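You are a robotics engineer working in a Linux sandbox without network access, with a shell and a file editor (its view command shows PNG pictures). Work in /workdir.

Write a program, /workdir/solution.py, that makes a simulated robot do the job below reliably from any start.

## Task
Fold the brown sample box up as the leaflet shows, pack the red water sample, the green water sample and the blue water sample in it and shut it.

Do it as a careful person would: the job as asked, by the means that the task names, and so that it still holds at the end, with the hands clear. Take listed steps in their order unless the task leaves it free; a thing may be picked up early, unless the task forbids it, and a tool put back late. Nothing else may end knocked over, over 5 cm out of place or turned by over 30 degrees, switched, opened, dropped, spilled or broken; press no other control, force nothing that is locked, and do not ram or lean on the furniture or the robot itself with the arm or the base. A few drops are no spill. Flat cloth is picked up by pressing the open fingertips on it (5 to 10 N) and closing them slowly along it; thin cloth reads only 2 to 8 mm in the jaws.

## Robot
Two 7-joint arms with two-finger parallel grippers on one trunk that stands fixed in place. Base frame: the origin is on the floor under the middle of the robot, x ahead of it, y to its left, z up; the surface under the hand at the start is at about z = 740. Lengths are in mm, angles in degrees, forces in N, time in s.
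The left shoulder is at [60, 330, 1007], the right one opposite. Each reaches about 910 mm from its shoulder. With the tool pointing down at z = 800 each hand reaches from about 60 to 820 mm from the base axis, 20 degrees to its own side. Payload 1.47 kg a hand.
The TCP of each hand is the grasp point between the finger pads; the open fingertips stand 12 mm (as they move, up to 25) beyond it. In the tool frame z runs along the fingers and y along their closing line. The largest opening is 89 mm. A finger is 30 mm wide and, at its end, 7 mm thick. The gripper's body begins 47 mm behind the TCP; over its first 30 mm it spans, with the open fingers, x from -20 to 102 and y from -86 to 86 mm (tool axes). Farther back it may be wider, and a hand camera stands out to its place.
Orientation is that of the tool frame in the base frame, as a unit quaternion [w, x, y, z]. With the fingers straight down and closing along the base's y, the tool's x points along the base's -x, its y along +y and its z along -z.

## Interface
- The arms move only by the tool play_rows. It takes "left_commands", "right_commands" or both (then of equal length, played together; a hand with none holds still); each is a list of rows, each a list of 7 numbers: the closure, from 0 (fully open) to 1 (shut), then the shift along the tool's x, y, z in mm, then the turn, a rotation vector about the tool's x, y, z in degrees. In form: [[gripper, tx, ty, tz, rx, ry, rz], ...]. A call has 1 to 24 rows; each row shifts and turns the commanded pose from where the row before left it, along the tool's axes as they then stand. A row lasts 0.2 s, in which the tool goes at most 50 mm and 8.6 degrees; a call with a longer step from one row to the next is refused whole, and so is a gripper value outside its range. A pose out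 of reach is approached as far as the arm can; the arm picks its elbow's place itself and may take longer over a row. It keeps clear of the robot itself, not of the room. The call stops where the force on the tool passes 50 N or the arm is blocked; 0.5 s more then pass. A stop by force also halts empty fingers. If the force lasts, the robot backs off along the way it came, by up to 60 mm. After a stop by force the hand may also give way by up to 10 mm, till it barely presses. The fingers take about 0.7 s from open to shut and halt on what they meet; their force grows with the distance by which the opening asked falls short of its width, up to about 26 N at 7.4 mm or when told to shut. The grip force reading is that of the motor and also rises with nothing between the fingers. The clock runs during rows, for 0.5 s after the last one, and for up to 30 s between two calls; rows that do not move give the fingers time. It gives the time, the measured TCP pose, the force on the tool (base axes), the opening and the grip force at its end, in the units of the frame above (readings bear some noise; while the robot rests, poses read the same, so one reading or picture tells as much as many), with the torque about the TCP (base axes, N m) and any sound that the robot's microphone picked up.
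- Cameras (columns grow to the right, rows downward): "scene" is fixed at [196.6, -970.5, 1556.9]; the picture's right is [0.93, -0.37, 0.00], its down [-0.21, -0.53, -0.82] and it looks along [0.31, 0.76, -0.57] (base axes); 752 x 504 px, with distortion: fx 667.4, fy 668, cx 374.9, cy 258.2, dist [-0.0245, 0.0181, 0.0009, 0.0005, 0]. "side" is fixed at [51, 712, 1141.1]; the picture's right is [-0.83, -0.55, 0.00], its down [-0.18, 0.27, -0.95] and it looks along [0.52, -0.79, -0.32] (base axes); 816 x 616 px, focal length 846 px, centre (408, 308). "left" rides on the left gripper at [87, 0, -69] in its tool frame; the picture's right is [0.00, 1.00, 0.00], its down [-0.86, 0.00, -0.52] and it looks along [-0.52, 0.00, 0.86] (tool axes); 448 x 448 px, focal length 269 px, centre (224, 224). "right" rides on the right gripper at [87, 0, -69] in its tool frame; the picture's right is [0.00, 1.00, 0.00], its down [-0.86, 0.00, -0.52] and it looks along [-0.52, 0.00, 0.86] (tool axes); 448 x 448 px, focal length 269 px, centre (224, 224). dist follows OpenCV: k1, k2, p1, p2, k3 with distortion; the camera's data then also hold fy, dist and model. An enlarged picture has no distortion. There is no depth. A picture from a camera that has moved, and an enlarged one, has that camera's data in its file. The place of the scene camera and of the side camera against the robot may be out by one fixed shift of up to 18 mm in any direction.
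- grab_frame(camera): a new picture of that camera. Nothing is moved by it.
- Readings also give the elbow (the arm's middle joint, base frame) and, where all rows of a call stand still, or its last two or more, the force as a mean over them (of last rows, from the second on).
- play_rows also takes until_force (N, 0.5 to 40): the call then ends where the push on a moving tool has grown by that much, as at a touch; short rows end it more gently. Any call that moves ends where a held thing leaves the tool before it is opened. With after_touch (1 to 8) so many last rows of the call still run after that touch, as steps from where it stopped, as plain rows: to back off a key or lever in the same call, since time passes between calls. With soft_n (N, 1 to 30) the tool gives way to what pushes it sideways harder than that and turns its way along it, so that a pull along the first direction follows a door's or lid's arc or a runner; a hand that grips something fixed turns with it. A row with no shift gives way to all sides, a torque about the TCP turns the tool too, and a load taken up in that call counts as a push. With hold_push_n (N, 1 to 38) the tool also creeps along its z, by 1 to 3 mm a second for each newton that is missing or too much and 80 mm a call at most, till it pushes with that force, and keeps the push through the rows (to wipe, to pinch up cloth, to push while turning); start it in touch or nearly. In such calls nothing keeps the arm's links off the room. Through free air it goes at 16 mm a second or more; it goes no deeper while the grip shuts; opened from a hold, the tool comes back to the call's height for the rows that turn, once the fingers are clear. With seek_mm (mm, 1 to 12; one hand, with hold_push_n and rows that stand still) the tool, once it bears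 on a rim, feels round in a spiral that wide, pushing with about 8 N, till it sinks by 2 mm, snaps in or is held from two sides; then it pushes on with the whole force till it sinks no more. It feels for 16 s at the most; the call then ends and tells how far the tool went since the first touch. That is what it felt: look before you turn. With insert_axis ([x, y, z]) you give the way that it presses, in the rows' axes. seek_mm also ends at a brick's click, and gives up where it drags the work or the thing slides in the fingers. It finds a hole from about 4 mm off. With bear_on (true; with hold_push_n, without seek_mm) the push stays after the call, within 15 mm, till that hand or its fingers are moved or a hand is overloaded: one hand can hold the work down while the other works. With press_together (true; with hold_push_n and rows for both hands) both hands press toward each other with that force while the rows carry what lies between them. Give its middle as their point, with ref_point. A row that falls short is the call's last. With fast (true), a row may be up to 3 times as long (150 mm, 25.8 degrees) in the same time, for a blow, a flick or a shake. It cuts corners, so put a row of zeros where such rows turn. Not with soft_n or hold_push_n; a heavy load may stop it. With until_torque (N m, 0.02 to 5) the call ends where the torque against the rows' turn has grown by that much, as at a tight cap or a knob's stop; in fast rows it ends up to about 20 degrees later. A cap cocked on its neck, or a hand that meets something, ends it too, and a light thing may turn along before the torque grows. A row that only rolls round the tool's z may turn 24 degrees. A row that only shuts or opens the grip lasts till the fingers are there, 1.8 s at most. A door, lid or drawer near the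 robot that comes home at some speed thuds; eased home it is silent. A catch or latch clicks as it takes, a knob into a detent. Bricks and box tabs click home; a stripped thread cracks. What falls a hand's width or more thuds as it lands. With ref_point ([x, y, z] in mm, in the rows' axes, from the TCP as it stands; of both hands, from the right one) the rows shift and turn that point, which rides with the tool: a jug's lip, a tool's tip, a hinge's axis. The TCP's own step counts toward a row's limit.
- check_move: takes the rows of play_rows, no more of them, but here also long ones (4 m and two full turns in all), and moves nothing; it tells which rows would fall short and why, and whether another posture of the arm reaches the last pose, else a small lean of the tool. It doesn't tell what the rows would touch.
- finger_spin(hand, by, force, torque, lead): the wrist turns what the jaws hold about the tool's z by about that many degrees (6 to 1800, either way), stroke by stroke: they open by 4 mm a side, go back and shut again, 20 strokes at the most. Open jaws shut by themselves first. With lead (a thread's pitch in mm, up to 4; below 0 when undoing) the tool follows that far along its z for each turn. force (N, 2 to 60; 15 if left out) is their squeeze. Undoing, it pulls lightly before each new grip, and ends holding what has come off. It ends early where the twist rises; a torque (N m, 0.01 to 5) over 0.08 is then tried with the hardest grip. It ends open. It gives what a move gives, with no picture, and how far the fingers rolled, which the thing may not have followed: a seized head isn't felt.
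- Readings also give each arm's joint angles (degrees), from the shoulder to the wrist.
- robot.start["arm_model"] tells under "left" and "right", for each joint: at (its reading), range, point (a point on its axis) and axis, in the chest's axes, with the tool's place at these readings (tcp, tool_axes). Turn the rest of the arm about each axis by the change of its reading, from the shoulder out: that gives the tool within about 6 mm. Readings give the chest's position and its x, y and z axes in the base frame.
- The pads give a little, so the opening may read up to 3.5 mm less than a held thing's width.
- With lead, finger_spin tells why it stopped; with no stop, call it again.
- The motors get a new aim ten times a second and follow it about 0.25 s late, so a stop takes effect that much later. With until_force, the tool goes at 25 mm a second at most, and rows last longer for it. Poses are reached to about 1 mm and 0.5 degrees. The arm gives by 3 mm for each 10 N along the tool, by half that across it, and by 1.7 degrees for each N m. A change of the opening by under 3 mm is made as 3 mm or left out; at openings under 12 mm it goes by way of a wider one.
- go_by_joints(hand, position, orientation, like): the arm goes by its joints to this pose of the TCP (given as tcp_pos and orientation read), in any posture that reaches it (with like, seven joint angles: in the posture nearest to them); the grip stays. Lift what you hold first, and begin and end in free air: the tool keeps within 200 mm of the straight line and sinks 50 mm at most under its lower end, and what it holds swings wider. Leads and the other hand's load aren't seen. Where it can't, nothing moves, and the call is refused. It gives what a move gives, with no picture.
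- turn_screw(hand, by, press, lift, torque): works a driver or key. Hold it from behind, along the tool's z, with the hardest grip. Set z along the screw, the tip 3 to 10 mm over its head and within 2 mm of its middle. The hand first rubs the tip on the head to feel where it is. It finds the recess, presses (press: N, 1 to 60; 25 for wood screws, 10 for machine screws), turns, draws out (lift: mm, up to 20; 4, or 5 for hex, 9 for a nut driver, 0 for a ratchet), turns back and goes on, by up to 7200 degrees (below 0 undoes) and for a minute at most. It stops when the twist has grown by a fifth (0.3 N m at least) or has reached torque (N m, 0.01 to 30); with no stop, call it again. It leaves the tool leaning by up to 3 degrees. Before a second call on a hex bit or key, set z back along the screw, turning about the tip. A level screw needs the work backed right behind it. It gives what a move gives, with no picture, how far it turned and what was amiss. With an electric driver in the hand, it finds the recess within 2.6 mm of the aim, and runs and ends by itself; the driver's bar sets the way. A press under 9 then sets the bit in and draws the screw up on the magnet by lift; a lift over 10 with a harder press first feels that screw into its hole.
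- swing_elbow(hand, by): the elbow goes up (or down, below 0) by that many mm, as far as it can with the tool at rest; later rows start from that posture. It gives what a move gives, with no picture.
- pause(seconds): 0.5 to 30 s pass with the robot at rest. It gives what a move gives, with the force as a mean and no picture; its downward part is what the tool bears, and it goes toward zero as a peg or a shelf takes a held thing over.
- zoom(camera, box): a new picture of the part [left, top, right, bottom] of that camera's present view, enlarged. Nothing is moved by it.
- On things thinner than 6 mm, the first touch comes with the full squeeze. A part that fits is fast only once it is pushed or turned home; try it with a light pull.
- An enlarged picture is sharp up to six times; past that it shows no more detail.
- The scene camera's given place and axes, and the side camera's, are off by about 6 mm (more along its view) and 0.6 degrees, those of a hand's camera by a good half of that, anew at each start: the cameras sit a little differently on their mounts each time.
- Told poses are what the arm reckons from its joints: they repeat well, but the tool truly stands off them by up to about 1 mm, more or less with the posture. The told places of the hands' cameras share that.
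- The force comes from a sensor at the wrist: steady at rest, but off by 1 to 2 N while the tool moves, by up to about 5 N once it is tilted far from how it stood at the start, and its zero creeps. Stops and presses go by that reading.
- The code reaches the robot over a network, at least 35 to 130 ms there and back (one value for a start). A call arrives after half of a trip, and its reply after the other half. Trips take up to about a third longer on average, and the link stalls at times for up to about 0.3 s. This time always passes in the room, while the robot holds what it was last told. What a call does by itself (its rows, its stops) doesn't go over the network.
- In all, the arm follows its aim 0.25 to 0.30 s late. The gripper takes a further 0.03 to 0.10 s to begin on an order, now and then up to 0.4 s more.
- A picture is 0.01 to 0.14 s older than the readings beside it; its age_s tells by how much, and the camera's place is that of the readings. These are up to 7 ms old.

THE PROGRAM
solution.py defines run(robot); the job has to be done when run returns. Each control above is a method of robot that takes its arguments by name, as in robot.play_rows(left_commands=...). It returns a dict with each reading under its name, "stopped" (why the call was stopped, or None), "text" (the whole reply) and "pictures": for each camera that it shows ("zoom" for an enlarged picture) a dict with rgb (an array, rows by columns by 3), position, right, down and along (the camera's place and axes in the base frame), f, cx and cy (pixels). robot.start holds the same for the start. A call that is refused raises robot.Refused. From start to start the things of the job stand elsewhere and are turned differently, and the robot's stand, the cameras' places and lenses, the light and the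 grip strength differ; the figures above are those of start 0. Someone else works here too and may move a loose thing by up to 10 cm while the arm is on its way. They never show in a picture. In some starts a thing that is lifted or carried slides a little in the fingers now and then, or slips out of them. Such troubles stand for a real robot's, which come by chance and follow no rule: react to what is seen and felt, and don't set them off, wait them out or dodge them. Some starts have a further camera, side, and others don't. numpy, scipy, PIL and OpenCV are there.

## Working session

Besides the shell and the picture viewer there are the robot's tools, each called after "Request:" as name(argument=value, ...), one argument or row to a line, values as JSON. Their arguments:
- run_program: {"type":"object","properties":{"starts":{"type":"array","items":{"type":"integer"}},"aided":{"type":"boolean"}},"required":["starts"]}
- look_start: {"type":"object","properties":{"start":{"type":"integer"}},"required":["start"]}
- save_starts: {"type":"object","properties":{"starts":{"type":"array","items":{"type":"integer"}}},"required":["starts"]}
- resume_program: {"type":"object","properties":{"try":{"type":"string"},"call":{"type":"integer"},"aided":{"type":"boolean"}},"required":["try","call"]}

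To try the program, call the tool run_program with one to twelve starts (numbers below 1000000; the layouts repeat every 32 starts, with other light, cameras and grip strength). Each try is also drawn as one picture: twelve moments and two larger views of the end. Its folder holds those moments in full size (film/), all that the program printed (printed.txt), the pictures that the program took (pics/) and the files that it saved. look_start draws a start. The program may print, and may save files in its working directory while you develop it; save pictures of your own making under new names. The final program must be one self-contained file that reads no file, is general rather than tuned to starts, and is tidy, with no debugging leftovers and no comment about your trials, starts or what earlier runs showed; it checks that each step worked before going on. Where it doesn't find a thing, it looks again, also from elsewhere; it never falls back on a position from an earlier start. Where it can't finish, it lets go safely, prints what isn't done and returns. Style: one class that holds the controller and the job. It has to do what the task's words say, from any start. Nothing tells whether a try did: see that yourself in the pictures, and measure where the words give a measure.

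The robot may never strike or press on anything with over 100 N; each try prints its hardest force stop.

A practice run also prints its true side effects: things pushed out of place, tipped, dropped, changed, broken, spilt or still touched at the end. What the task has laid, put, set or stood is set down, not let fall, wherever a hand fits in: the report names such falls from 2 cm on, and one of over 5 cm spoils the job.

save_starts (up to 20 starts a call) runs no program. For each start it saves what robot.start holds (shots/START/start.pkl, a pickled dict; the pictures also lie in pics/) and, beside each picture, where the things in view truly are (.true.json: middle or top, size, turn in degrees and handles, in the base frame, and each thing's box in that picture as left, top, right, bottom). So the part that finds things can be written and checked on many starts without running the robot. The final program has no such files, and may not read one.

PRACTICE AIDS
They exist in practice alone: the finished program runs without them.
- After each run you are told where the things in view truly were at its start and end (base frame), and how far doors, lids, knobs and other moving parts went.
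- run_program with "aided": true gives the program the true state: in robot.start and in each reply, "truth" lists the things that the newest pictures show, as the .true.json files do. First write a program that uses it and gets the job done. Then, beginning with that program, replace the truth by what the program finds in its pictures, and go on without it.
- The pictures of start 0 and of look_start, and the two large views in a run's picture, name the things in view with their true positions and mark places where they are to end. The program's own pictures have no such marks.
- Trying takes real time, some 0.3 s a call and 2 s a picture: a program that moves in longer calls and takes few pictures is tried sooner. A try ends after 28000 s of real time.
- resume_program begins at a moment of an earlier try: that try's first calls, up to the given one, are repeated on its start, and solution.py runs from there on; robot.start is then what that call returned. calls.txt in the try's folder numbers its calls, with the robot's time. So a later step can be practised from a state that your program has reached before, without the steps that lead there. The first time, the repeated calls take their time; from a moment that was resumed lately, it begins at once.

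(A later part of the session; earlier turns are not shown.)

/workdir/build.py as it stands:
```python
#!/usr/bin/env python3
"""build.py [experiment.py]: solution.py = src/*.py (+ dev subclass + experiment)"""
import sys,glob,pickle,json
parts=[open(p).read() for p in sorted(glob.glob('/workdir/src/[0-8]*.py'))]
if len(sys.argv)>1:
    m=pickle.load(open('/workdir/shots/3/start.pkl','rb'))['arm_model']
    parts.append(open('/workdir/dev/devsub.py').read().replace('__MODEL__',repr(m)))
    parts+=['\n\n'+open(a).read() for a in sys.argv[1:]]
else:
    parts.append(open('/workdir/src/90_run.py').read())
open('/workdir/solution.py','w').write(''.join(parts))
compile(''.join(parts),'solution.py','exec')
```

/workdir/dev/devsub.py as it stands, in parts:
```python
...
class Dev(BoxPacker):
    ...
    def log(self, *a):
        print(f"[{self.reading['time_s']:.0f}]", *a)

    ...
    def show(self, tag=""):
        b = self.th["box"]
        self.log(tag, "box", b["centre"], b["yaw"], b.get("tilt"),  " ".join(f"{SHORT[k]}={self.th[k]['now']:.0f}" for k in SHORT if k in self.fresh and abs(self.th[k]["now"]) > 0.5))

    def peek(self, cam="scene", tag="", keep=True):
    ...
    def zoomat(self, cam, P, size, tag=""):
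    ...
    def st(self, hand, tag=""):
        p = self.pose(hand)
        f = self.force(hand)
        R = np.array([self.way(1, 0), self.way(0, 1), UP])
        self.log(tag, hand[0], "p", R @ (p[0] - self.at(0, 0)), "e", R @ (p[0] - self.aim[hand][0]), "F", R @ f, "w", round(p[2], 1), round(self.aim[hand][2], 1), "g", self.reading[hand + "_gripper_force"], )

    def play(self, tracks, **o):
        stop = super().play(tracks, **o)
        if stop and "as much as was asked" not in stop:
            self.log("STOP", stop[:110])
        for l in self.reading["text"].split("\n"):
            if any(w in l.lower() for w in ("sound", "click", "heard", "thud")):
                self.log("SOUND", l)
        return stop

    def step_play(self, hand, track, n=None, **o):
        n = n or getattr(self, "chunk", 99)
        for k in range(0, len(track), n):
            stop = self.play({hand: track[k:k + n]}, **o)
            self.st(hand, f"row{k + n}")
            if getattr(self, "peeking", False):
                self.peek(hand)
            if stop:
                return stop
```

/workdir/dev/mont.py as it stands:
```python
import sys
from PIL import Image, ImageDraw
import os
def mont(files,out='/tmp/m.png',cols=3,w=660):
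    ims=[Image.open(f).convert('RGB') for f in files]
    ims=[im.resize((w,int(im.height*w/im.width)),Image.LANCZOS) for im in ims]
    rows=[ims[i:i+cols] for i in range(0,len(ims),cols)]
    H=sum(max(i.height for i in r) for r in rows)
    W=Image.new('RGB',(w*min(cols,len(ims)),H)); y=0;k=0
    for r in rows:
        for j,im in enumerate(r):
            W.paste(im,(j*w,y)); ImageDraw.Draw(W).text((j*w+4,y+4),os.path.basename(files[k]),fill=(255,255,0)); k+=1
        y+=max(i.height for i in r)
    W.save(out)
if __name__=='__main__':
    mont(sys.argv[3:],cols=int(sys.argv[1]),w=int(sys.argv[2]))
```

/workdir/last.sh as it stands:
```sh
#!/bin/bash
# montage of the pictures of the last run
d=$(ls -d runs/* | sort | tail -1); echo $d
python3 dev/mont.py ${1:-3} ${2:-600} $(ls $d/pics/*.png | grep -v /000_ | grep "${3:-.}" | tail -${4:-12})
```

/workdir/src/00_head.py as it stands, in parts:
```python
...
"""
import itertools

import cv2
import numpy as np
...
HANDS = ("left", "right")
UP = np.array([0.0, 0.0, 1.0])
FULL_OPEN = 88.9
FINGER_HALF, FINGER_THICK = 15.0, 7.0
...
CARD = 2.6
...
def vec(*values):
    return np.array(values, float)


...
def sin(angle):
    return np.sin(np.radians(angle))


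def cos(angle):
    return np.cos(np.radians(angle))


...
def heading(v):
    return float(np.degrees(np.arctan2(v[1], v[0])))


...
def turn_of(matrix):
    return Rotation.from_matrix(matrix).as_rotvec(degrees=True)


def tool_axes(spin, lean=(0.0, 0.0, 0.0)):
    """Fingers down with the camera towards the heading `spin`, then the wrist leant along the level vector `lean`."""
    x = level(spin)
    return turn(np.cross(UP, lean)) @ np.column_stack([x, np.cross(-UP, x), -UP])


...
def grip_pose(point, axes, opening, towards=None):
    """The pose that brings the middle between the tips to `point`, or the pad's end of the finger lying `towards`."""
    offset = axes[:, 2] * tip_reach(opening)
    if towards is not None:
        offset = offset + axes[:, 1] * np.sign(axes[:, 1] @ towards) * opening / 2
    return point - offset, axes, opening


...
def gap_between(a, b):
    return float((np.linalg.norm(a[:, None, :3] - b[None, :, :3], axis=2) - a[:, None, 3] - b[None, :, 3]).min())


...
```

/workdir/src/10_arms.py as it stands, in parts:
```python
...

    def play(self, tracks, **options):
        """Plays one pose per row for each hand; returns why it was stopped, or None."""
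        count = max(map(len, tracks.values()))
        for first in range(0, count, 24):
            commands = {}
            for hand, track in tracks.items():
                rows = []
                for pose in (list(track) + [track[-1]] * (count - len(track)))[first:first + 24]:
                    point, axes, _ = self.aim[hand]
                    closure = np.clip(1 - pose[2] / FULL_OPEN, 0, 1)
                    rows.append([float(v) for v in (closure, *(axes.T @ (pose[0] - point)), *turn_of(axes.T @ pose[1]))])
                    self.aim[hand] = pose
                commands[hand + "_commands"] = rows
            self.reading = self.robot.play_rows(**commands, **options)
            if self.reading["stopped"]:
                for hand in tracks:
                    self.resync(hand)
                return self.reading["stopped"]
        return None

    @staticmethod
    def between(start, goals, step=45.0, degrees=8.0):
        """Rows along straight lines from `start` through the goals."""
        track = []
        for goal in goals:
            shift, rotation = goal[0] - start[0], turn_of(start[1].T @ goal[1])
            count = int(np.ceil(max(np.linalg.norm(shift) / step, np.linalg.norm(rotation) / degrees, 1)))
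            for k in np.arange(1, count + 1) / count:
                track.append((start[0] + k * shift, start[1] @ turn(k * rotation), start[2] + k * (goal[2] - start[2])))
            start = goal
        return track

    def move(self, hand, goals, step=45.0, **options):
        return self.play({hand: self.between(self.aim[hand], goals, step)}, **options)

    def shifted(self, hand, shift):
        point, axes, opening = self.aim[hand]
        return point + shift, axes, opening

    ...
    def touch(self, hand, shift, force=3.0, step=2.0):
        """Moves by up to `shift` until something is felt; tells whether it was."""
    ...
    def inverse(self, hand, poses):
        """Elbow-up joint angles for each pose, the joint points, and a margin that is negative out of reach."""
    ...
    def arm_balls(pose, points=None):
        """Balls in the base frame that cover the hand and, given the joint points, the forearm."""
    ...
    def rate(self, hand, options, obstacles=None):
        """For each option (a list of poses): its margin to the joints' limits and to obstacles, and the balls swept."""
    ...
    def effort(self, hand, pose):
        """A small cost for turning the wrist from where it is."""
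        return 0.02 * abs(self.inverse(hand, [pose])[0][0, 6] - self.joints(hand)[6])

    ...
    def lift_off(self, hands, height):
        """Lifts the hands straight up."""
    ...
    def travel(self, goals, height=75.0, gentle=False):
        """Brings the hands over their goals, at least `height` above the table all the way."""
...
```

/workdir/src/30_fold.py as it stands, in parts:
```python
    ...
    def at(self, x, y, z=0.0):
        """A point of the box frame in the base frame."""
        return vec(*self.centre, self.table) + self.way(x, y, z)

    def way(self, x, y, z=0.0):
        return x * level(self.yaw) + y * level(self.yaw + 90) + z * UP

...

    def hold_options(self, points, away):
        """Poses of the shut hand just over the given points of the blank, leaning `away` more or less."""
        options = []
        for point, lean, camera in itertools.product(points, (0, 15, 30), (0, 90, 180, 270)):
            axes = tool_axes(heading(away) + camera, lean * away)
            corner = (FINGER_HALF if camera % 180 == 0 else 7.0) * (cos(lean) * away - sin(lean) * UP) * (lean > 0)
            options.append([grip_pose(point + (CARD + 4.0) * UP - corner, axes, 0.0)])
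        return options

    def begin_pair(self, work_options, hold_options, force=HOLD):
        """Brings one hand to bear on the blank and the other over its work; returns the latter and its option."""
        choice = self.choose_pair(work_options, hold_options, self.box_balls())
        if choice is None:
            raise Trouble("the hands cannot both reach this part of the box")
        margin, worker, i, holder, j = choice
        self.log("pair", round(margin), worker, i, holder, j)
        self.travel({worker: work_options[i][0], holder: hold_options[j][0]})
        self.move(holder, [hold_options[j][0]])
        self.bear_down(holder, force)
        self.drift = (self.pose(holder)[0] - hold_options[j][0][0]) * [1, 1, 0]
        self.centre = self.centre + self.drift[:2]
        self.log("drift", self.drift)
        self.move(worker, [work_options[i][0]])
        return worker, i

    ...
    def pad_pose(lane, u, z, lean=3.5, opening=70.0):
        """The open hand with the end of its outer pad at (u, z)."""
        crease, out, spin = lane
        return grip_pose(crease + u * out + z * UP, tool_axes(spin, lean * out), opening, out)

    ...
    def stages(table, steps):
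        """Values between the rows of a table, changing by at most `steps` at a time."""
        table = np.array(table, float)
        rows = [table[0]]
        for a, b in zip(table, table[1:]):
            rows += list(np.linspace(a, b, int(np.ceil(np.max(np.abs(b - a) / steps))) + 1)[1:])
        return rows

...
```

Request:
resume_program(
  try="runs/026_start3",
  call=85,
  aided=true,
)

```text
start 3: the program ran to its end; ended at 210 s after 42 calls; force stops 0; side effects: sample box is still touched; picture: runs/027_start3/film.png
truly, at the start (base frame, mm): brown sample box middle [411.0, -29.0, 741.0], turned -90.0 degrees; red water sample middle [525.0, -215.0, 754.0], turned 37.0 degrees; brown sample box inside top [412.0, -29.0, 743.0], turned -90.0 degrees; green water sample middle [722.0, -172.0, 754.0], turned 161.0 degrees; blue water sample middle [650.0, 210.0, 754.0], turned 4.0 degrees; brown sample box right side middle [411.0, -132.0, 741.0], turned to 0.0 degrees (shut 90.0, open 0.0); brown sample box right back ear middle [498.0, -132.0, 741.0], turned to 0.0 degrees (shut 90.0, open 0.0); brown sample box right front ear middle [320.0, -132.0, 741.0], turned to -0.0 degrees (shut 90.0, open 0.0); brown sample box left side middle [411.0, 74.0, 741.0], turned to 0.0 degrees (shut 90.0, open 0.0); brown sample box left front ear middle [320.0, 74.0, 741.0], turned to -0.0 degrees (shut 90.0, open 0.0); brown sample box right lid wing middle [585.0, -122.0, 741.0], turned to 0.0 degrees (shut 90.0, open 0.0); brown sample box left back ear middle [498.0, 74.0, 741.0], turned to 0.0 degrees (shut 90.0, open 0.0); brown sample box front wall middle [322.0, -29.0, 741.0], turned to -0.0 degrees (shut 90.0, open 0.0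); brown sample box back wall middle [499.0, -29.0, 741.0], turned to -0.0 degrees (shut 90.0, open 0.0); brown sample box wall top middle [298.0, -29.0, 741.0], turned to -0.0 degrees (shut 90.0, open 0.0); brown sample box inner wall middle [273.0, -29.0, 741.0], turned to -0.0 degrees (shut 90.0, open 0.0)
truly, at the end (base frame, mm): brown sample box middle [427.0, -30.0, 741.0], turned -91.0 degrees; red water sample middle [525.0, -215.0, 754.0], turned 37.0 degrees; brown sample box inside top [429.0, -30.0, 743.0], turned -91.0 degrees; green water sample middle [722.0, -172.0, 754.0], turned 161.0 degrees; blue water sample middle [650.0, 210.0, 754.0], turned 4.0 degrees; brown sample box back wall middle [515.0, -31.0, 741.0], turned to 0.3 degrees (shut 90.0, open 0.0); brown sample box left back ear middle [493.0, 29.0, 766.0], turned to 86.4 degrees (shut 90.0, open 0.0); brown sample box right back ear middle [490.0, -91.0, 766.0], turned to 87.7 degrees (shut 90.0, open 0.0); brown sample box inner wall middle [343.0, -29.0, 797.0], turned to 61.2 degrees (shut 90.0, open 0.0); brown sample box left side middle [428.0, 54.0, 763.0], turned to 82.7 degrees (shut 90.0, open 0.0); brown sample box right side middle [426.0, -114.0, 763.0], turned to 82.9 degrees (shut 90.0, open 0.0); brown sample box wall top middle [331.0, -28.0, 777.0], turned to 17.6 degrees (shut 90.0, open 0.0); brown sample box lid middle [598.0, -32.0, 742.0], turned to -0.3 degrees (shut 90.0, open 0.0); brown sample box front wall middle [346.0, -29.0, 758.0], turned to 49.4 degrees (shut 90.0, open 0.0); brown sample box left front ear middle [363.0, 28.0, 766.0], turned to 87.1 degrees (shut 90.0, open 0.0); brown sample box right front ear middle [362.0, -86.0, 766.0], turned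 to 87.7 degrees (shut 90.0, open 0.0)
truly, parts that move: brown sample box right side turns from 90 (shut) to 0 (open) degrees: 0 at the start, 0 to 138.6 on the way, 82.9 at the end; brown sample box right back ear turns from 90 (shut) to 0 (open) degrees: 0 at the start, -8.8 to 170.2 on the way, 87.7 at the end; brown sample box right front ear turns from 90 (shut) to 0 (open) degrees: -0 at the start, -8.8 to 172 on the way, 87.7 at the end; brown sample box left side turns from 90 (shut) to 0 (open) degrees: 0 at the start, 0 to 138.3 on the way, 82.7 at the end; brown sample box left front ear turns from 90 (shut) to 0 (open) degrees: -0 at the start, -8.4 to 169.3 on the way, 87.1 at the end; brown sample box right lid wing turns from 90 (shut) to 0 (open) degrees: 0 at the start, 0 to 0.3 on the way, 0.3 at the end; brown sample box left back ear turns from 90 (shut) to 0 (open) degrees: 0 at the start, -8.4 to 168.3 on the way, 86.4 at the end; brown sample box front wall turns from 90 (shut) to 0 (open) degrees: -0 at the start, -0.1 to 92.2 on the way, 49.4 at the end
  18.8] e [ 0.4 -3.5 -0.1] F [ 0. -7.  2.] w 71.0 70.0 g 3.4
[172] STOP stopped in row 4 (right hand): the held thing left the tool; the commanded pose is now the measured one
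[172] row99 r p [   1.4 -120.    27.9] e [0. 0. 0.] F [-0.7 -1.4 -0.5] w 70.3 70.0 g 1.3
[172]  box [426.0, -29.0, 741.0] -91.0 0 Ls=77 Rs=78 Lf=87 Rf=89 Lb=86 Rb=88 A=3 B=2 C=2
[172] floor -1.668738434203533 crease -3.5396429157763905 caught False
[178] bite r p [   0.8 -120.6   19.1] e [0.8 0.  0. ] F [ 1.3 -1.9  1.7] w 70.3 70.0 g 0.0
[179] bite r p [   0.6 -119.9   19. ] e [ 0.6 -2.3 -0.1] F [ 0.2 -6.   1.3] w 70.7 70.0 g 2.2
[182] row99 r p [  0.1 -98.3  57. ] e [ 0.1 -2.3  0.1] F [ 0.3 -6.   3.1] w 71.0 70.0 g 3.9
[182]  box [428.0, -29.0, 741.0] -91.0 0 Ls=77 Rs=78 Lf=87 Rf=89 Lb=86 Rb=88 A=2 B=42 C=15
[182] floor -1.4687384342034875 crease -4.74295063125151 caught True
[186] rest box [428.0, -29.0, 741.0] -91.0 0 Ls=77 Rs=78 Lf=87 Rf=89 Lb=86 Rb=88 B=17 C=2
[188] row5 r p [   0.3 -102.6   80.6] e [ 0.3 -0.3  0. ] F [-0.4 -0.8 -1.7] w 59.5 60.0 g 1.3
[188]  box [428.0, -29.0, 741.0] -91.0 0 Ls=77 Rs=78 Lf=87 Rf=89 Lb=86 Rb=88 A=22 B=32 C=8
[190] row10 r p [  0.9 -77.3 104. ] e [ 0.9 -0.4 -0.2] F [ 0.  -1.7 -0.2] w 44.1 43.3 g 0.9
[190]  box [428.0, -30.0, 741.0] -91.0 0 Ls=77 Rs=78 Lf=87 Rf=89 Lb=86 Rb=88 A=49 B=34 C=10
[192] row15 r p [  1.1 -45.4 108. ] e [ 1.1 -0.2  0.4] F [-0.5 -0.9  1.3] w 32.5 33.3 g 0.5
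[192]  box [428.0, -30.0, 741.0] -91.0 0 Ls=77 Rs=78 Lf=87 Rf=89 Lb=86 Rb=88 A=79 B=32 C=9
[193] row20 r p [  0.7 -22.3  93.1] e [ 0.7 -0.5  2.5] F [-0.  -2.9  5.2] w 29.7 30.0 g 0.6
[193]  box [428.0, -30.0, 741.0] -91.0 0 Ls=78 Rs=78 Lf=99 Rf=99 Lb=86 Rb=88 A=92 B=35 C=28
[195] row25 r p [ -0.9 -18.1  69.6] e [-0.9 -0.4  4.2] F [-1.  -3.3  7.8] w 30.8 30.0 g 0.8
[195]  box [428.0, -30.0, 741.0] -91.0 0 Ls=78 Rs=78 Lf=96 Rf=96 Lb=86 Rb=88 A=92 B=26 C=67
[197] row30 r p [  0.5 -25.8  58.5] e [0.5 8.4 6.3] F [-0.6 10.8  7.1] w 0.0 0.0 g 21.7
[197]  box [428.0, -30.0, 741.0] -91.0 0 Ls=81 Rs=81 Lf=89 Rf=89 Lb=86 Rb=88 A=88 B=19 C=98
[197] row35 r p [  0.4 -27.   55.8] e [0.4 9.  6.5] F [ 0.8 12.3  7.2] w 0.0 0.0 g 21.9
[197]  box [427.0, -30.0, 741.0] -91.0 0 Ls=81 Rs=81 Lf=89 Rf=89 Lb=86 Rb=88 A=88 B=22 C=100
[210] lane (array([360.1, -25.5, 740. ]), array([-1.,  0.,  0.]), 449.0) right
[210] free box [427.0, -30.0, 741.0] -91.0 0 Ls=83 Rs=83 Lf=87 Rf=88 Lb=86 Rb=88 A=49 B=18 C=61
[210]  box [427.0, -30.0, 741.0] -91.0 0 Ls=83 Rs=83 Lf=87 Rf=88 Lb=86 Rb=88 A=49 B=18 C=61
```

```bash
cd /workdir
python3 - <<'EOF'
s=open('/workdir/src/10_arms.py').read()
a=s.index('    def play(self'); b=s.index('    @staticmethod\n    def between')
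s=s[:a]+'''    def play(self, tracks, **options):
        """Plays one pose per row for each hand; returns why it was stopped, or None."""
        count = max(map(len, tracks.values()))
        for first in range(0, count, 24):
            commands = {}
            for hand, track in tracks.items():
                rows = []
                for pose in (list(track) + [track[-1]] * (count - len(track)))[first:first + 24]:
                    point, axes, _ = self.aim[hand]
                    closure = np.clip(1 - pose[2] / FULL_OPEN, 0, 1)
                    rows.append([float(v) for v in (closure, *(axes.T @ (pose[0] - point)), *turn_of(axes.T @ pose[1]))])
                    self.aim[hand] = pose
                commands[hand + "_commands"] = rows
            self.reading = self.robot.play_rows(**commands, **options)
            if self.reading["stopped"]:
                row = re.search(r"row (\\d+)", self.reading["stopped"])
                self.rows_done = first + (int(row.group(1)) if row else len(rows))
                for hand, track in tracks.items():
                    self.aim[hand] = self.pose(hand)[:2] + (track[min(self.rows_done, len(track)) - 1][2],)
                return self.reading["stopped"]
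        return None

    def stroke(self, hand, track, **options):
        """Plays a track that works on card, which comes and goes between the open fingers without being carried."""
        while True:
            track = self.between(self.aim[hand], track[:1], 20.0) + list(track[1:])
            stop = self.play({hand: track}, **options)
            if stop is None or "held thing" not in stop:
                return stop
            track = track[min(self.rows_done, len(track) - 1):]

'''+s[b:]
open('/workdir/src/10_arms.py','w').write(s)
h=open('/workdir/src/00_head.py').read().replace("import itertools\n","import itertools\nimport re\n")
open('/workdir/src/00_head.py','w').write(h)
h=open('/workdir/dev/devsub.py').read().replace("stop = self.play({hand: track[k:k + n]}, **o)","stop = self.stroke(hand, track[k:k + n], **o)")
open('/workdir/dev/devsub.py','w').write(h)
EOF
cat > exp/e1.py <<'EOF'
def run(robot):
    d = Dev(robot)
    d.show()
    d.peeking = True
    hand = "right"
    lane = (vec(360.3, -28.8, 740), d.way(0, -1), 449.0)
    def pinch(table):
        return [d.pad_pose(lane, *row) for row in d.stages(table, [5, 4, 4, 5])]
    d.move(hand, [d.pad_pose(lane, 50, 75, 20, FULL_OPEN)])
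    d.move(hand, [d.pad_pose(lane, 42, 22, 20, FULL_OPEN)], 15)
    T = [(42, 22, 20, FULL_OPEN), (20, 26, 28, FULL_OPEN), (1.5, 38, 32, FULL_OPEN), (1.5, 38, 32, 48), (1.5, 32, 26, 41), (1.5, 24, 16, 34), (1.5, 17, 9, 22), (1.5, 14, 3, 13), (1.5, 13, 0, 5), (1.5, 9, 0, 5), (1.5, 5, 0, 5)]
    for a, b in zip(T, T[1:]):
        d.step_play(hand, pinch([a, b])[1:])
    d.zoomat("side" if "side" in robot.start["pictures"] else "scene", d.at(0, -60, 20), 250)
    d.step_play(hand, [d.pad_pose(lane, 6, 10, 0, 22)] * 2)
    d.lift_off([hand], 80)
    d.peek(hand, "free")
    d.zoomat("scene", d.at(0, 0, 20), 300)
EOF
python3 build.py exp/e1.py; tail -2 runs/027_start3/calls.txt
```

```text
126 210.1 s grab_frame
127 210.2 s zoom
```

Request:
resume_program(
  try="runs/027_start3",
  call=126,
  aided=true,
)

```text
start 3: the program ran to its end; ended at 229 s after 28 calls; force stops 0; side effects: sample box is still touched; picture: runs/028_start3/film.png
truly, at the start (base frame, mm): brown sample box middle [411.0, -29.0, 741.0], turned -90.0 degrees; red water sample middle [525.0, -215.0, 754.0], turned 37.0 degrees; brown sample box inside top [412.0, -29.0, 743.0], turned -90.0 degrees; green water sample middle [722.0, -172.0, 754.0], turned 161.0 degrees; blue water sample middle [650.0, 210.0, 754.0], turned 4.0 degrees; brown sample box right side middle [411.0, -132.0, 741.0], turned to 0.0 degrees (shut 90.0, open 0.0); brown sample box right back ear middle [498.0, -132.0, 741.0], turned to 0.0 degrees (shut 90.0, open 0.0); brown sample box right front ear middle [320.0, -132.0, 741.0], turned to -0.0 degrees (shut 90.0, open 0.0); brown sample box left side middle [411.0, 74.0, 741.0], turned to 0.0 degrees (shut 90.0, open 0.0); brown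 sample box left front ear middle [320.0, 74.0, 741.0], turned to -0.0 degrees (shut 90.0, open 0.0); brown sample box right lid wing middle [585.0, -122.0, 741.0], turned to 0.0 degrees (shut 90.0, open 0.0); brown sample box left back ear middle [498.0, 74.0, 741.0], turned to 0.0 degrees (shut 90.0, open 0.0); brown sample box front wall middle [322.0, -29.0, 741.0], turned to -0.0 degrees (shut 90.0, open 0.0); brown sample box back wall middle [499.0, -29.0, 741.0], turned to -0.0 degrees (shut 90.0, open 0.0); brown sample box wall top middle [298.0, -29.0, 741.0], turned to -0.0 degrees (shut 90.0, open 0.0); brown sample box inner wall middle [273.0, -29.0, 741.0], turned to -0.0 degrees (shut 90.0, open 0.0)
truly, at the end (base frame, mm): brown sample box middle [427.0, -30.0, 741.0], turned -91.0 degrees; red water sample middle [525.0, -215.0, 754.0], turned 37.0 degrees; brown sample box inside top [429.0, -30.0, 743.0], turned -91.0 degrees; green water sample middle [722.0, -172.0, 754.0], turned 161.0 degrees; blue water sample middle [650.0, 210.0, 754.0], turned 4.0 degrees; brown sample box back wall middle [515.0, -31.0, 742.0], turned to 0.4 degrees (shut 90.0, open 0.0); brown sample box inner wall middle [351.0, -29.0, 793.0], turned to 69.1 degrees (shut 90.0, open 0.0); brown sample box left back ear middle [493.0, 29.0, 766.0], turned to 86.3 degrees (shut 90.0, open 0.0); brown sample box right back ear middle [490.0, -91.0, 766.0], turned to 87.7 degrees (shut 90.0, open 0.0); brown sample box wall top middle [333.0, -28.0, 779.0], turned to 28.5 degrees (shut 90.0, open 0.0); brown sample box front wall middle [347.0, -29.0, 758.0], turned to 51.2 degrees (shut 90.0, open 0.0); brown sample box right front ear middle [363.0, -86.0, 766.0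], turned to 89.1 degrees (shut 90.0, open 0.0); brown sample box left front ear middle [363.0, 28.0, 766.0], turned to 87.1 degrees (shut 90.0, open 0.0); brown sample box left side middle [428.0, 54.0, 763.0], turned to 82.7 degrees (shut 90.0, open 0.0); brown sample box right side middle [426.0, -114.0, 763.0], turned to 82.9 degrees (shut 90.0, open 0.0); brown sample box lid middle [598.0, -33.0, 742.0], turned to -0.4 degrees (shut 90.0, open 0.0)
truly, parts that move: brown sample box right side turns from 90 (shut) to 0 (open) degrees: 0 at the start, 0 to 87.5 on the way, 82.9 at the end; brown sample box right back ear turns from 90 (shut) to 0 (open) degrees: 0 at the start, 0 to 87.8 on the way, 87.7 at the end; brown sample box right front ear turns from 90 (shut) to 0 (open) degrees: -0 at the start, -0 to 99.2 on the way, 89.1 at the end; brown sample box left side turns from 90 (shut) to 0 (open) degrees: 0 at the start, 0 to 87.5 on the way, 82.7 at the end; brown sample box left front ear turns from 90 (shut) to 0 (open) degrees: -0 at the start, -0 to 98.7 on the way, 87.1 at the end; brown sample box right lid wing turns from 90 (shut) to 0 (open) degrees: 0 at the start, 0 to 0 on the way, 0 at the end; brown sample box left back ear turns from 90 (shut) to 0 (open) degrees: 0 at the start, 0 to 86.5 on the way, 86.3 at the end; brown sample box front wall turns from 90 (shut) to 0 (open) degrees: -0 at the start, -0.1 to 92.2 on the way, 51.2 at the end
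[210]  box [427.0, -30.0, 741.0] -91.0 0 Ls=83 Rs=83 Lf=87 Rf=88 Lb=86 Rb=88 A=49 B=18 C=61
[214] row99 r p [  0.7 -53.3  57.8] e [ 0.8 -0.2  0.3] F [ 0.1 -0.5 -0.6] w 88.9 88.9 g 0.0
[214]  box [427.0, -30.0, 741.0] -91.0 0 Ls=83 Rs=83 Lf=87 Rf=88 Lb=86 Rb=88 A=56 B=18 C=61
[216] row99 r p [  0.3 -37.4  72.2] e [ 0.3 -0.5  0.4] F [ 0.7 -2.2 -1.1] w 88.9 88.9 g 0.4
[216]  box [427.0, -30.0, 741.0] -91.0 0 Ls=83 Rs=83 Lf=89 Rf=89 Lb=86 Rb=88 A=88 B=18 C=61
[218] row99 r p [  0.4 -60.6  70.9] e [ 0.4 -0.6  0.7] F [ 0.  -1.6  0.7] w 48.6 48.0 g 0.9
[218]  box [427.0, -30.0, 741.0] -91.0 0 Ls=82 Rs=83 Lf=89 Rf=90 Lb=86 Rb=88 A=87 B=18 C=61
[219] row99 r p [  0.4 -60.6  63.2] e [ 0.4 -0.4  0.8] F [-0.7 -0.8  1.1] w 40.9 41.0 g 0.6
[219]  box [427.0, -30.0, 741.0] -91.0 0 Ls=82 Rs=83 Lf=89 Rf=89 Lb=86 Rb=88 A=89 B=21 C=71
[220] row99 r p [ -0.1 -58.5  53.2] e [-0.   0.1  1. ] F [ 0.5 -0.3  2.6] w 33.6 34.0 g 0.4
[220]  box [427.0, -30.0, 741.0] -91.0 0 Ls=82 Rs=83 Lf=92 Rf=92 Lb=86 Rb=88 A=90 B=28 C=92
[222] row99 r p [  0.1 -59.7  51.5] e [0.2 1.5 8.1] F [ 4.4 -1.1 16.3] w 26.2 22.0 g 13.5
[222]  box [427.0, -30.0, 741.0] -91.0 0 Ls=83 Rs=83 Lf=89 Rf=89 Lb=86 Rb=88 A=89 B=30 C=107
[223] row99 r p [ -0.1 -58.7  49.7] e [-0.   4.3 10.5] F [ 6.   0.9 20.6] w 22.8 13.0 g 24.6
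[223]  box [427.0, -30.0, 741.0] -91.0 0 Ls=84 Rs=84 Lf=89 Rf=89 Lb=86 Rb=88 A=89 B=35 C=112
[224] row99 r p [ -0.1 -60.8  45.1] e [-0.1  4.9  7.5] F [ 2.7  4.  11.9] w 16.1 5.0 g 25.5
[224]  box [427.0, -30.0, 741.0] -91.0 0 Ls=86 Rs=86 Lf=90 Rf=90 Lb=86 Rb=88 A=90 B=46 C=120
[226] row99 r p [ -0.1 -63.7  41.9] e [-0.1  2.   8.3] F [ 3.6 -1.  16.5] w 9.1 5.0 g 12.6
[226]  box [427.0, -30.0, 741.0] -91.0 0 Ls=87 Rs=87 Lf=90 Rf=90 Lb=86 Rb=88 A=91 B=58 C=121
[227] row99 r p [ -1.1 -63.7  38.3] e [-1.1  2.   8.7] F [ 3.1 -1.6 17.8] w 9.1 5.0 g 13.9
[227]  box [427.0, -30.0, 741.0] -91.0 0 Ls=87 Rs=87 Lf=90 Rf=90 Lb=86 Rb=88 A=91 B=60 C=120
[227]  box [427.0, -30.0, 741.0] -91.0 0 Ls=88 Rs=88 Lf=90 Rf=90 Lb=86 Rb=88 A=91 B=60 C=120
[228] row99 r p [  1.1 -61.8  34.9] e [ 1.1 -0.1 -0.1] F [ 1.2  2.2 -0.5] w 22.0 22 g 0.8
[228]  box [427.0, -30.0, 741.0] -91.0 0 Ls=87 Rs=87 Lf=90 Rf=90 Lb=86 Rb=88 A=90 B=49 C=117
[229] free box [427.0, -30.0, 741.0] -91.0 0 Ls=83 Rs=83 Lf=87 Rf=89 Lb=86 Rb=88 A=51 B=28 C=69
[229]  box [427.0, -30.0, 741.0] -91.0 0 Ls=83 Rs=83 Lf=87 Rf=89 Lb=86 Rb=88 A=51 B=28 C=69
```

```bash
cd /workdir; cat $(ls -d runs/* | tail -1)/printed.txt | cut -c1-200 | head -12; ./last.sh 2 700 zoom 4
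```

```text
[210]  box [427.0, -30.0, 741.0] -91.0 0 Ls=83 Rs=83 Lf=87 Rf=88 Lb=86 Rb=88 A=49 B=18 C=61
[214] row99 r p [  0.7 -53.3  57.8] e [ 0.8 -0.2  0.3] F [ 0.1 -0.5 -0.6] w 88.9 88.9 g 0.0
[214]  box [427.0, -30.0, 741.0] -91.0 0 Ls=83 Rs=83 Lf=87 Rf=88 Lb=86 Rb=88 A=56 B=18 C=61
[216] row99 r p [  0.3 -37.4  72.2] e [ 0.3 -0.5  0.4] F [ 0.7 -2.2 -1.1] w 88.9 88.9 g 0.4
[216]  box [427.0, -30.0, 741.0] -91.0 0 Ls=83 Rs=83 Lf=89 Rf=89 Lb=86 Rb=88 A=88 B=18 C=61
[218] row99 r p [  0.4 -60.6  70.9] e [ 0.4 -0.6  0.7] F [ 0.  -1.6  0.7] w 48.6 48.0 g 0.9
[218]  box [427.0, -30.0, 741.0] -91.0 0 Ls=82 Rs=83 Lf=89 Rf=90 Lb=86 Rb=88 A=87 B=18 C=61
[219] row99 r p [  0.4 -60.6  63.2] e [ 0.4 -0.4  0.8] F [-0.7 -0.8  1.1] w 40.9 41.0 g 0.6
[219]  box [427.0, -30.0, 741.0] -91.0 0 Ls=82 Rs=83 Lf=89 Rf=89 Lb=86 Rb=88 A=89 B=21 C=71
[220] row99 r p [ -0.1 -58.5  53.2] e [-0.   0.1  1. ] F [ 0.5 -0.3  2.6] w 33.6 34.0 g 0.4
[220]  box [427.0, -30.0, 741.0] -91.0 0 Ls=82 Rs=83 Lf=92 Rf=92 Lb=86 Rb=88 A=90 B=28 C=92
[222] row99 r p [  0.1 -59.7  51.5] e [0.2 1.5 8.1] F [ 4.4 -1.1 16.3] w 26.2 22.0 g 13.5
runs/028_start3
```

View /tmp/m.png

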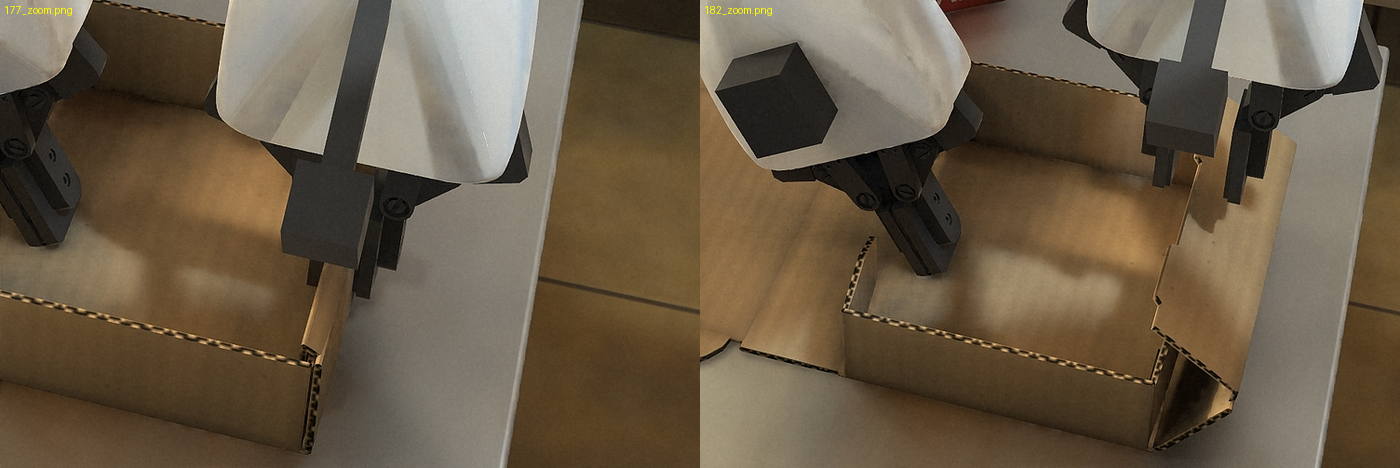

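```bash
cd /workdir; cat runs/028_start3/calls.txt | tail -30
```

```text
125 210.1 s grab_frame
126 210.1 s grab_frame
127 211.3 s play_rows
128 212.7 s play_rows
129 214.3 s play_rows
130 214.3 s grab_frame
131 215.7 s play_rows
132 215.8 s grab_frame
133 218.2 s play_rows
134 218.2 s grab_frame
135 219.2 s play_rows
136 219.3 s grab_frame
137 220.5 s play_rows
138 220.5 s grab_frame
139 221.7 s play_rows
140 221.8 s grab_frame
141 222.8 s play_rows
142 222.9 s grab_frame
143 224.4 s play_rows
144 224.5 s grab_frame
145 225.8 s play_rows
146 225.8 s grab_frame
147 226.7 s play_rows
148 226.7 s grab_frame
149 226.7 s zoom
150 227.8 s play_rows
151 227.8 s grab_frame
152 228.8 s play_rows
153 228.8 s grab_frame
154 228.9 s zoom
```

```bash
cd /workdir
cat >> src/30_fold.py <<'EOF'

    def seat_tabs(self, pincher):
        """Presses on the wall top, beside the hand that pinches the wall, until the tabs click into their slots."""
        hand = HANDS[pincher == "left"]
        options = []
        for x, aside, lean, camera in itertools.product((-62, -45, 45, 62), (0, 45, 90), (30, 45), (0, 90, 180, 270)):
            away = self.way(np.sign(x) * sin(aside), cos(aside))
            options.append([self.tip_pose(self.at(x, -62.5, 56), away, lean, camera)])
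        other = self.arm_balls(self.pose(pincher), self.inverse(pincher, [self.pose(pincher)])[1][0])
        scores = [min(margin, gap_between(balls, other), 25.0) - self.effort(hand, option[0])
                  for option, (margin, balls) in zip(options, self.rate(hand, options))]
        self.log("seat", np.argmax(scores), max(scores))
        goal = options[int(np.argmax(scores))][0]
        self.travel({hand: goal}, 65.0)
        self.move(hand, [goal], 10.0)
        self.touch(hand, -14 * UP, 3.0)
        for _ in range(4):
            self.move(hand, [self.shifted(hand, -3.5 * UP)], 2.0)
            self.st(hand, "press")
            self.peek(pincher)
            if "click" in self.reading["text"]:
                break
        self.lift_off([hand], 70.0)
EOF
python3 - <<'EOF'
s=open('/workdir/src/30_fold.py').read()
a=s.index('    def hold_options'); b=s.index('    def begin_pair')
s=s[:a]+'''    @staticmethod
    def tip_pose(point, away, lean, camera):
        """The shut hand, leaning `away`, with the lowest edge of its tip at `point`."""
        corner = (FINGER_HALF if camera % 180 == 0 else FINGER_THICK) * (cos(lean) * away - sin(lean) * UP) * (lean > 0)
        return grip_pose(point - corner, tool_axes(heading(away) + camera, lean * away), 0.0)

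    def hold_options(self, points, away):
        """Poses of the shut hand just over the given points of the blank, leaning `away` more or less."""
        return [[self.tip_pose(point + (CARD + 4.0) * UP, away, lean, camera)]
                for point, lean, camera in itertools.product(points, (0, 15, 30), (0, 90, 180, 270))]

'''+s[b:]
open('/workdir/src/30_fold.py','w').write(s)
EOF
cat > exp/e1.py <<'EOF'
def run(robot):
    d = Dev(robot)
    d.show()
    hand = "right"
    lane = (vec(360.3, -28.8, 740), d.way(0, -1), 449.0)
    d.aim[hand] = d.pad_pose(lane, 1.5, 9, 0, 5)
    d.bearing.add("left")
    d.seat_tabs(hand)
    print(d.reading["text"])
    d.zoomat("scene", d.at(0, -60, 20), 250)
    d.step_play(hand, [d.pad_pose(lane, 6, 14, 0, 22)] * 2)
    d.lift_off([hand], 80)
    d.peek(hand, "free")
    d.zoomat("scene", d.at(0, 0, 20), 300)
EOF
python3 build.py exp/e1.py
```

```text
(no output)
```

Request:
resume_program(
  try="runs/028_start3",
  call=146,
  aided=true,
)

```text
start 3: the program ran to its end; ended at 240 s after 21 calls; force stops 3, the hardest at 50 N; side effects: sample box front is still touched; sample box inner is still touched; picture: runs/029_start3/film.png
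truly, at the start (base frame, mm): brown sample box middle [411.0, -29.0, 741.0], turned -90.0 degrees; red water sample middle [525.0, -215.0, 754.0], turned 37.0 degrees; brown sample box inside top [412.0, -29.0, 743.0], turned -90.0 degrees; green water sample middle [722.0, -172.0, 754.0], turned 161.0 degrees; blue water sample middle [650.0, 210.0, 754.0], turned 4.0 degrees; brown sample box right side middle [411.0, -132.0, 741.0], turned to 0.0 degrees (shut 90.0, open 0.0); brown sample box right back ear middle [498.0, -132.0, 741.0], turned to 0.0 degrees (shut 90.0, open 0.0); brown sample box right front ear middle [320.0, -132.0, 741.0], turned to -0.0 degrees (shut 90.0, open 0.0); brown sample box left side middle [411.0, 74.0, 741.0], turned to 0.0 degrees (shut 90.0, open 0.0); brown sample box left front ear middle [320.0, 74.0, 741.0], turned to -0.0 degrees (shut 90.0, open 0.0); brown sample box right lid wing middle [585.0, -122.0, 741.0], turned to 0.0 degrees (shut 90.0, open 0.0); brown sample box left back ear middle [498.0, 74.0, 741.0], turned to 0.0 degrees (shut 90.0, open 0.0); brown sample box front wall middle [322.0, -29.0, 741.0], turned to -0.0 degrees (shut 90.0, open 0.0); brown sample box back wall middle [499.0, -29.0, 741.0], turned to -0.0 degrees (shut 90.0, open 0.0); brown sample box wall top middle [298.0, -29.0, 741.0], turned to -0.0 degrees (shut 90.0, open 0.0); brown sample box inner wall middle [273.0, -29.0, 741.0], turned to -0.0 degrees (shut 90.0, open 0.0)
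truly, at the end (base frame, mm): brown sample box middle [398.0, -5.0, 754.0], turned -85.0 degrees; red water sample middle [525.0, -215.0, 754.0], turned 37.0 degrees; brown sample box inside top [400.0, -4.0, 755.0], turned -85.0 degrees; green water sample middle [722.0, -172.0, 754.0], turned 161.0 degrees; blue water sample middle [650.0, 210.0, 754.0], turned 4.0 degrees; brown sample box wall top middle [335.0, -10.0, 806.0], turned to 40.3 degrees (shut 90.0, open 0.0); brown sample box inner wall middle [351.0, -8.0, 793.0], turned to 96.8 degrees (shut 90.0, open 0.0); brown sample box front wall middle [332.0, -10.0, 782.0], turned to 84.6 degrees (shut 90.0, open 0.0); brown sample box left front ear middle [333.0, 46.0, 782.0], turned to 89.0 degrees (shut 90.0, open 0.0); brown sample box left side middle [393.0, 78.0, 775.0], turned to 87.6 degrees (shut 90.0, open 0.0); brown sample box right front ear middle [342.0, -65.0, 783.0], turned to 89.0 degrees (shut 90.0, open 0.0); brown sample box left back ear middle [463.0, 60.0, 769.0], turned to 78.5 degrees (shut 90.0, open 0.0); brown sample box right side middle [407.0, -86.0, 776.0], turned to 87.6 degrees (shut 90.0, open 0.0); brown sample box back wall middle [486.0, 3.0, 746.0], turned to 2.3 degrees (shut 90.0, open 0.0); brown sample box right back ear middle [469.0, -57.0, 770.0], turned to 87.2 degrees (shut 90.0, open 0.0); brown sample box lid middle [568.0, 10.0, 744.0], turned to 2.2 degrees (shut 90.0, open 0.0)
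truly, parts that move: brown sample box right side turns from 90 (shut) to 0 (open) degrees: 0 at the start, 0 to 87.7 on the way, 87.6 at the end; brown sample box right back ear turns from 90 (shut) to 0 (open) degrees: 0 at the start, 0 to 87.7 on the way, 87.2 at the end; brown sample box right front ear turns from 90 (shut) to 0 (open) degrees: -0 at the start, -0 to 91.6 on the way, 89 at the end; brown sample box left side turns from 90 (shut) to 0 (open) degrees: 0 at the start, 0 to 87.7 on the way, 87.6 at the end; brown sample box left front ear turns from 90 (shut) to 0 (open) degrees: -0 at the start, -0 to 91.7 on the way, 89 at the end; brown sample box right lid wing turns from 90 (shut) to 0 (open) degrees: 0 at the start, 0 to 0 on the way, 0 at the end; brown sample box left back ear turns from 90 (shut) to 0 (open) degrees: 0 at the start, 0 to 86.4 on the way, 78.5 at the end; brown sample box front wall turns from 90 (shut) to 0 (open) degrees: -0 at the start, -0 to 90.6 on the way, 84.6 at the end
656081668924816
[230] STOP stopped in row 1 (left hand): the force on the tool passed its limit at 50 N (the readings are from after the 
[234] press l p [-61.6 -49.9  72.4] e [-0.   0.2  0.7] F [0.2 1.5 0.3] w 0.0 0.0 g 22.6
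[234]  box [406.0, -6.0, 746.0] -85.0 4 Ls=88 Rs=88 Lf=90 Rf=90 Lb=86 Rb=88 A=91 B=60 C=119 D=-1
[235] press l p [-61.4 -49.8  69.8] e [0.2 0.3 1.6] F [0.1 2.9 1.9] w 0.0 0.0 g 22.5
[235]  box [406.0, -6.0, 746.0] -85.0 4 Ls=88 Rs=88 Lf=90 Rf=90 Lb=86 Rb=88 A=91 B=60 C=119 D=-1
[236] press l p [-61.5 -49.5  66.6] e [0.1 0.6 1.9] F [-0.9  3.   2.6] w 0.0 0.0 g 22.7
[236]  box [406.0, -6.0, 746.0] -85.0 4 Ls=88 Rs=88 Lf=90 Rf=90 Lb=86 Rb=88 A=91 B=60 C=119 D=-1
[237] press l p [-62.2 -49.2  62.7] e [-0.5  0.9  1.5] F [-0.9  3.7  3.7] w 0.0 0.0 g 22.8
[237]  box [405.0, -6.0, 746.0] -85.0 4 Ls=88 Rs=88 Lf=90 Rf=90 Lb=86 Rb=88 A=91 B=60 C=119 D=-1
[238] STOP stopped in row 1 (right hand): the force on the tool passed its limit at 50 N (the readings are from after the
time_s: 237.9
left_tcp_pos: [377.9, 34.0, 813.4]
left_orientation: [-0.271, -0.644, 0.66, 0.275]
left_ft_force: [2.4, -0.3, 0.1]
left_wrist_torque: [-0.02, 0.25, 0.01]
left_grip_width: 0.0
left_gripper_force: 22.3
left_joint angles: [47.8, 38.5, -20.5, 95.3, 30.3, 93.1, -75.8]
left_elbow: [221.9, 179.1, 1206.1]
right_tcp_pos: [340.6, -9.4, 783.1]
right_orientation: [0.024, 0.676, 0.736, 0.029]
right_ft_force: [-1.3, 0.2, -0.4]
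right_wrist_torque: [-0.04, -0.01, 0.02]
right_grip_width: 9.1
right_gripper_force: 12.7
right_joint angles: [33.9, 10.3, 15.0, 140.8, -12.3, 26.6, -35.3]
right_elbow: [136.9, -261.9, 1286.0]
left joints allow a turn about the tool's z of: [110.0, -250.0]
chest position: [-0.2, -0.1, 1007.1]
chest axes: [[1.0, 0.0, 0.0], [0.0, 1.0, 0.0], [0.0, 0.0, 1.0]]
stops so far: 2, the hardest at 50 N
stopped in row 1 (right hand): the force on the tool passed its limit at 50 N (the readings are from after the stop); the commanded pose is now the measured one
[238]  box [407.0, -4.0, 747.0] -85.0 4 Ls=88 Rs=88 Lf=90 Rf=90 Lb=86 Rb=88 A=91 B=60 C=119 D=-1
[239] row99 r p [-18.2 -85.3  46.3] e [-18.2 -23.6   7.3] F [-0.1 -2.8 -4.4] w 22.4 22 g 1.8
[240] STOP stopped in row 2 (left hand): the force on the tool passed its limit at 50 N (the readings are from after the 
[240] free box [398.0, -5.0, 755.0] -85.0 6 Ls=88 Rs=88 Lf=89 Rf=89 Lb=78 Rb=87 A=85 B=40 C=97 D=2 L=2
[240]  box [398.0, -5.0, 754.0] -85.0 6 Ls=88 Rs=88 Lf=89 Rf=89 Lb=78 Rb=87 A=85 B=40 C=97 D=2 L=2
```

```bash
cd /workdir; head -5 runs/029_start3/printed.txt | cut -c1-330; tail -24 runs/029_start3/calls.txt; ./last.sh 2 700 zoom 2
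```

```text
[226]  box [427.0, -30.0, 741.0] -91.0 0 Ls=87 Rs=87 Lf=90 Rf=90 Lb=86 Rb=88 A=91 B=58 C=121
[226] seat 7 -4.656081668924816
[230] STOP stopped in row 1 (left hand): the force on the tool passed its limit at 50 N (the readings are from after the 
[234] press l p [-61.6 -49.9  72.4] e [-0.   0.2  0.7] F [0.2 1.5 0.3] w 0.0 0.0 g 22.6
[234]  box [406.0, -6.0, 746.0] -85.0 4 Ls=88 Rs=88 Lf=90 Rf=90 Lb=86 Rb=88 A=91 B=60 C=119 D=-1
144 224.5 s grab_frame
145 225.8 s play_rows
146 225.8 s grab_frame
147 227.6 s play_rows
148 228.6 s play_rows
149 229.4 s play_rows
150 230.5 s play_rows
151 231.5 s play_rows
152 232.8 s play_rows
153 233.8 s play_rows
154 233.8 s grab_frame
155 234.8 s play_rows
156 234.8 s grab_frame
157 235.9 s play_rows
158 235.9 s grab_frame
159 236.9 s play_rows
160 236.9 s grab_frame
161 237.9 s play_rows
162 237.9 s grab_frame
163 238.0 s zoom
164 239.0 s play_rows
165 240.0 s play_rows
166 240.1 s grab_frame
167 240.1 s zoom
runs/029_start3
```

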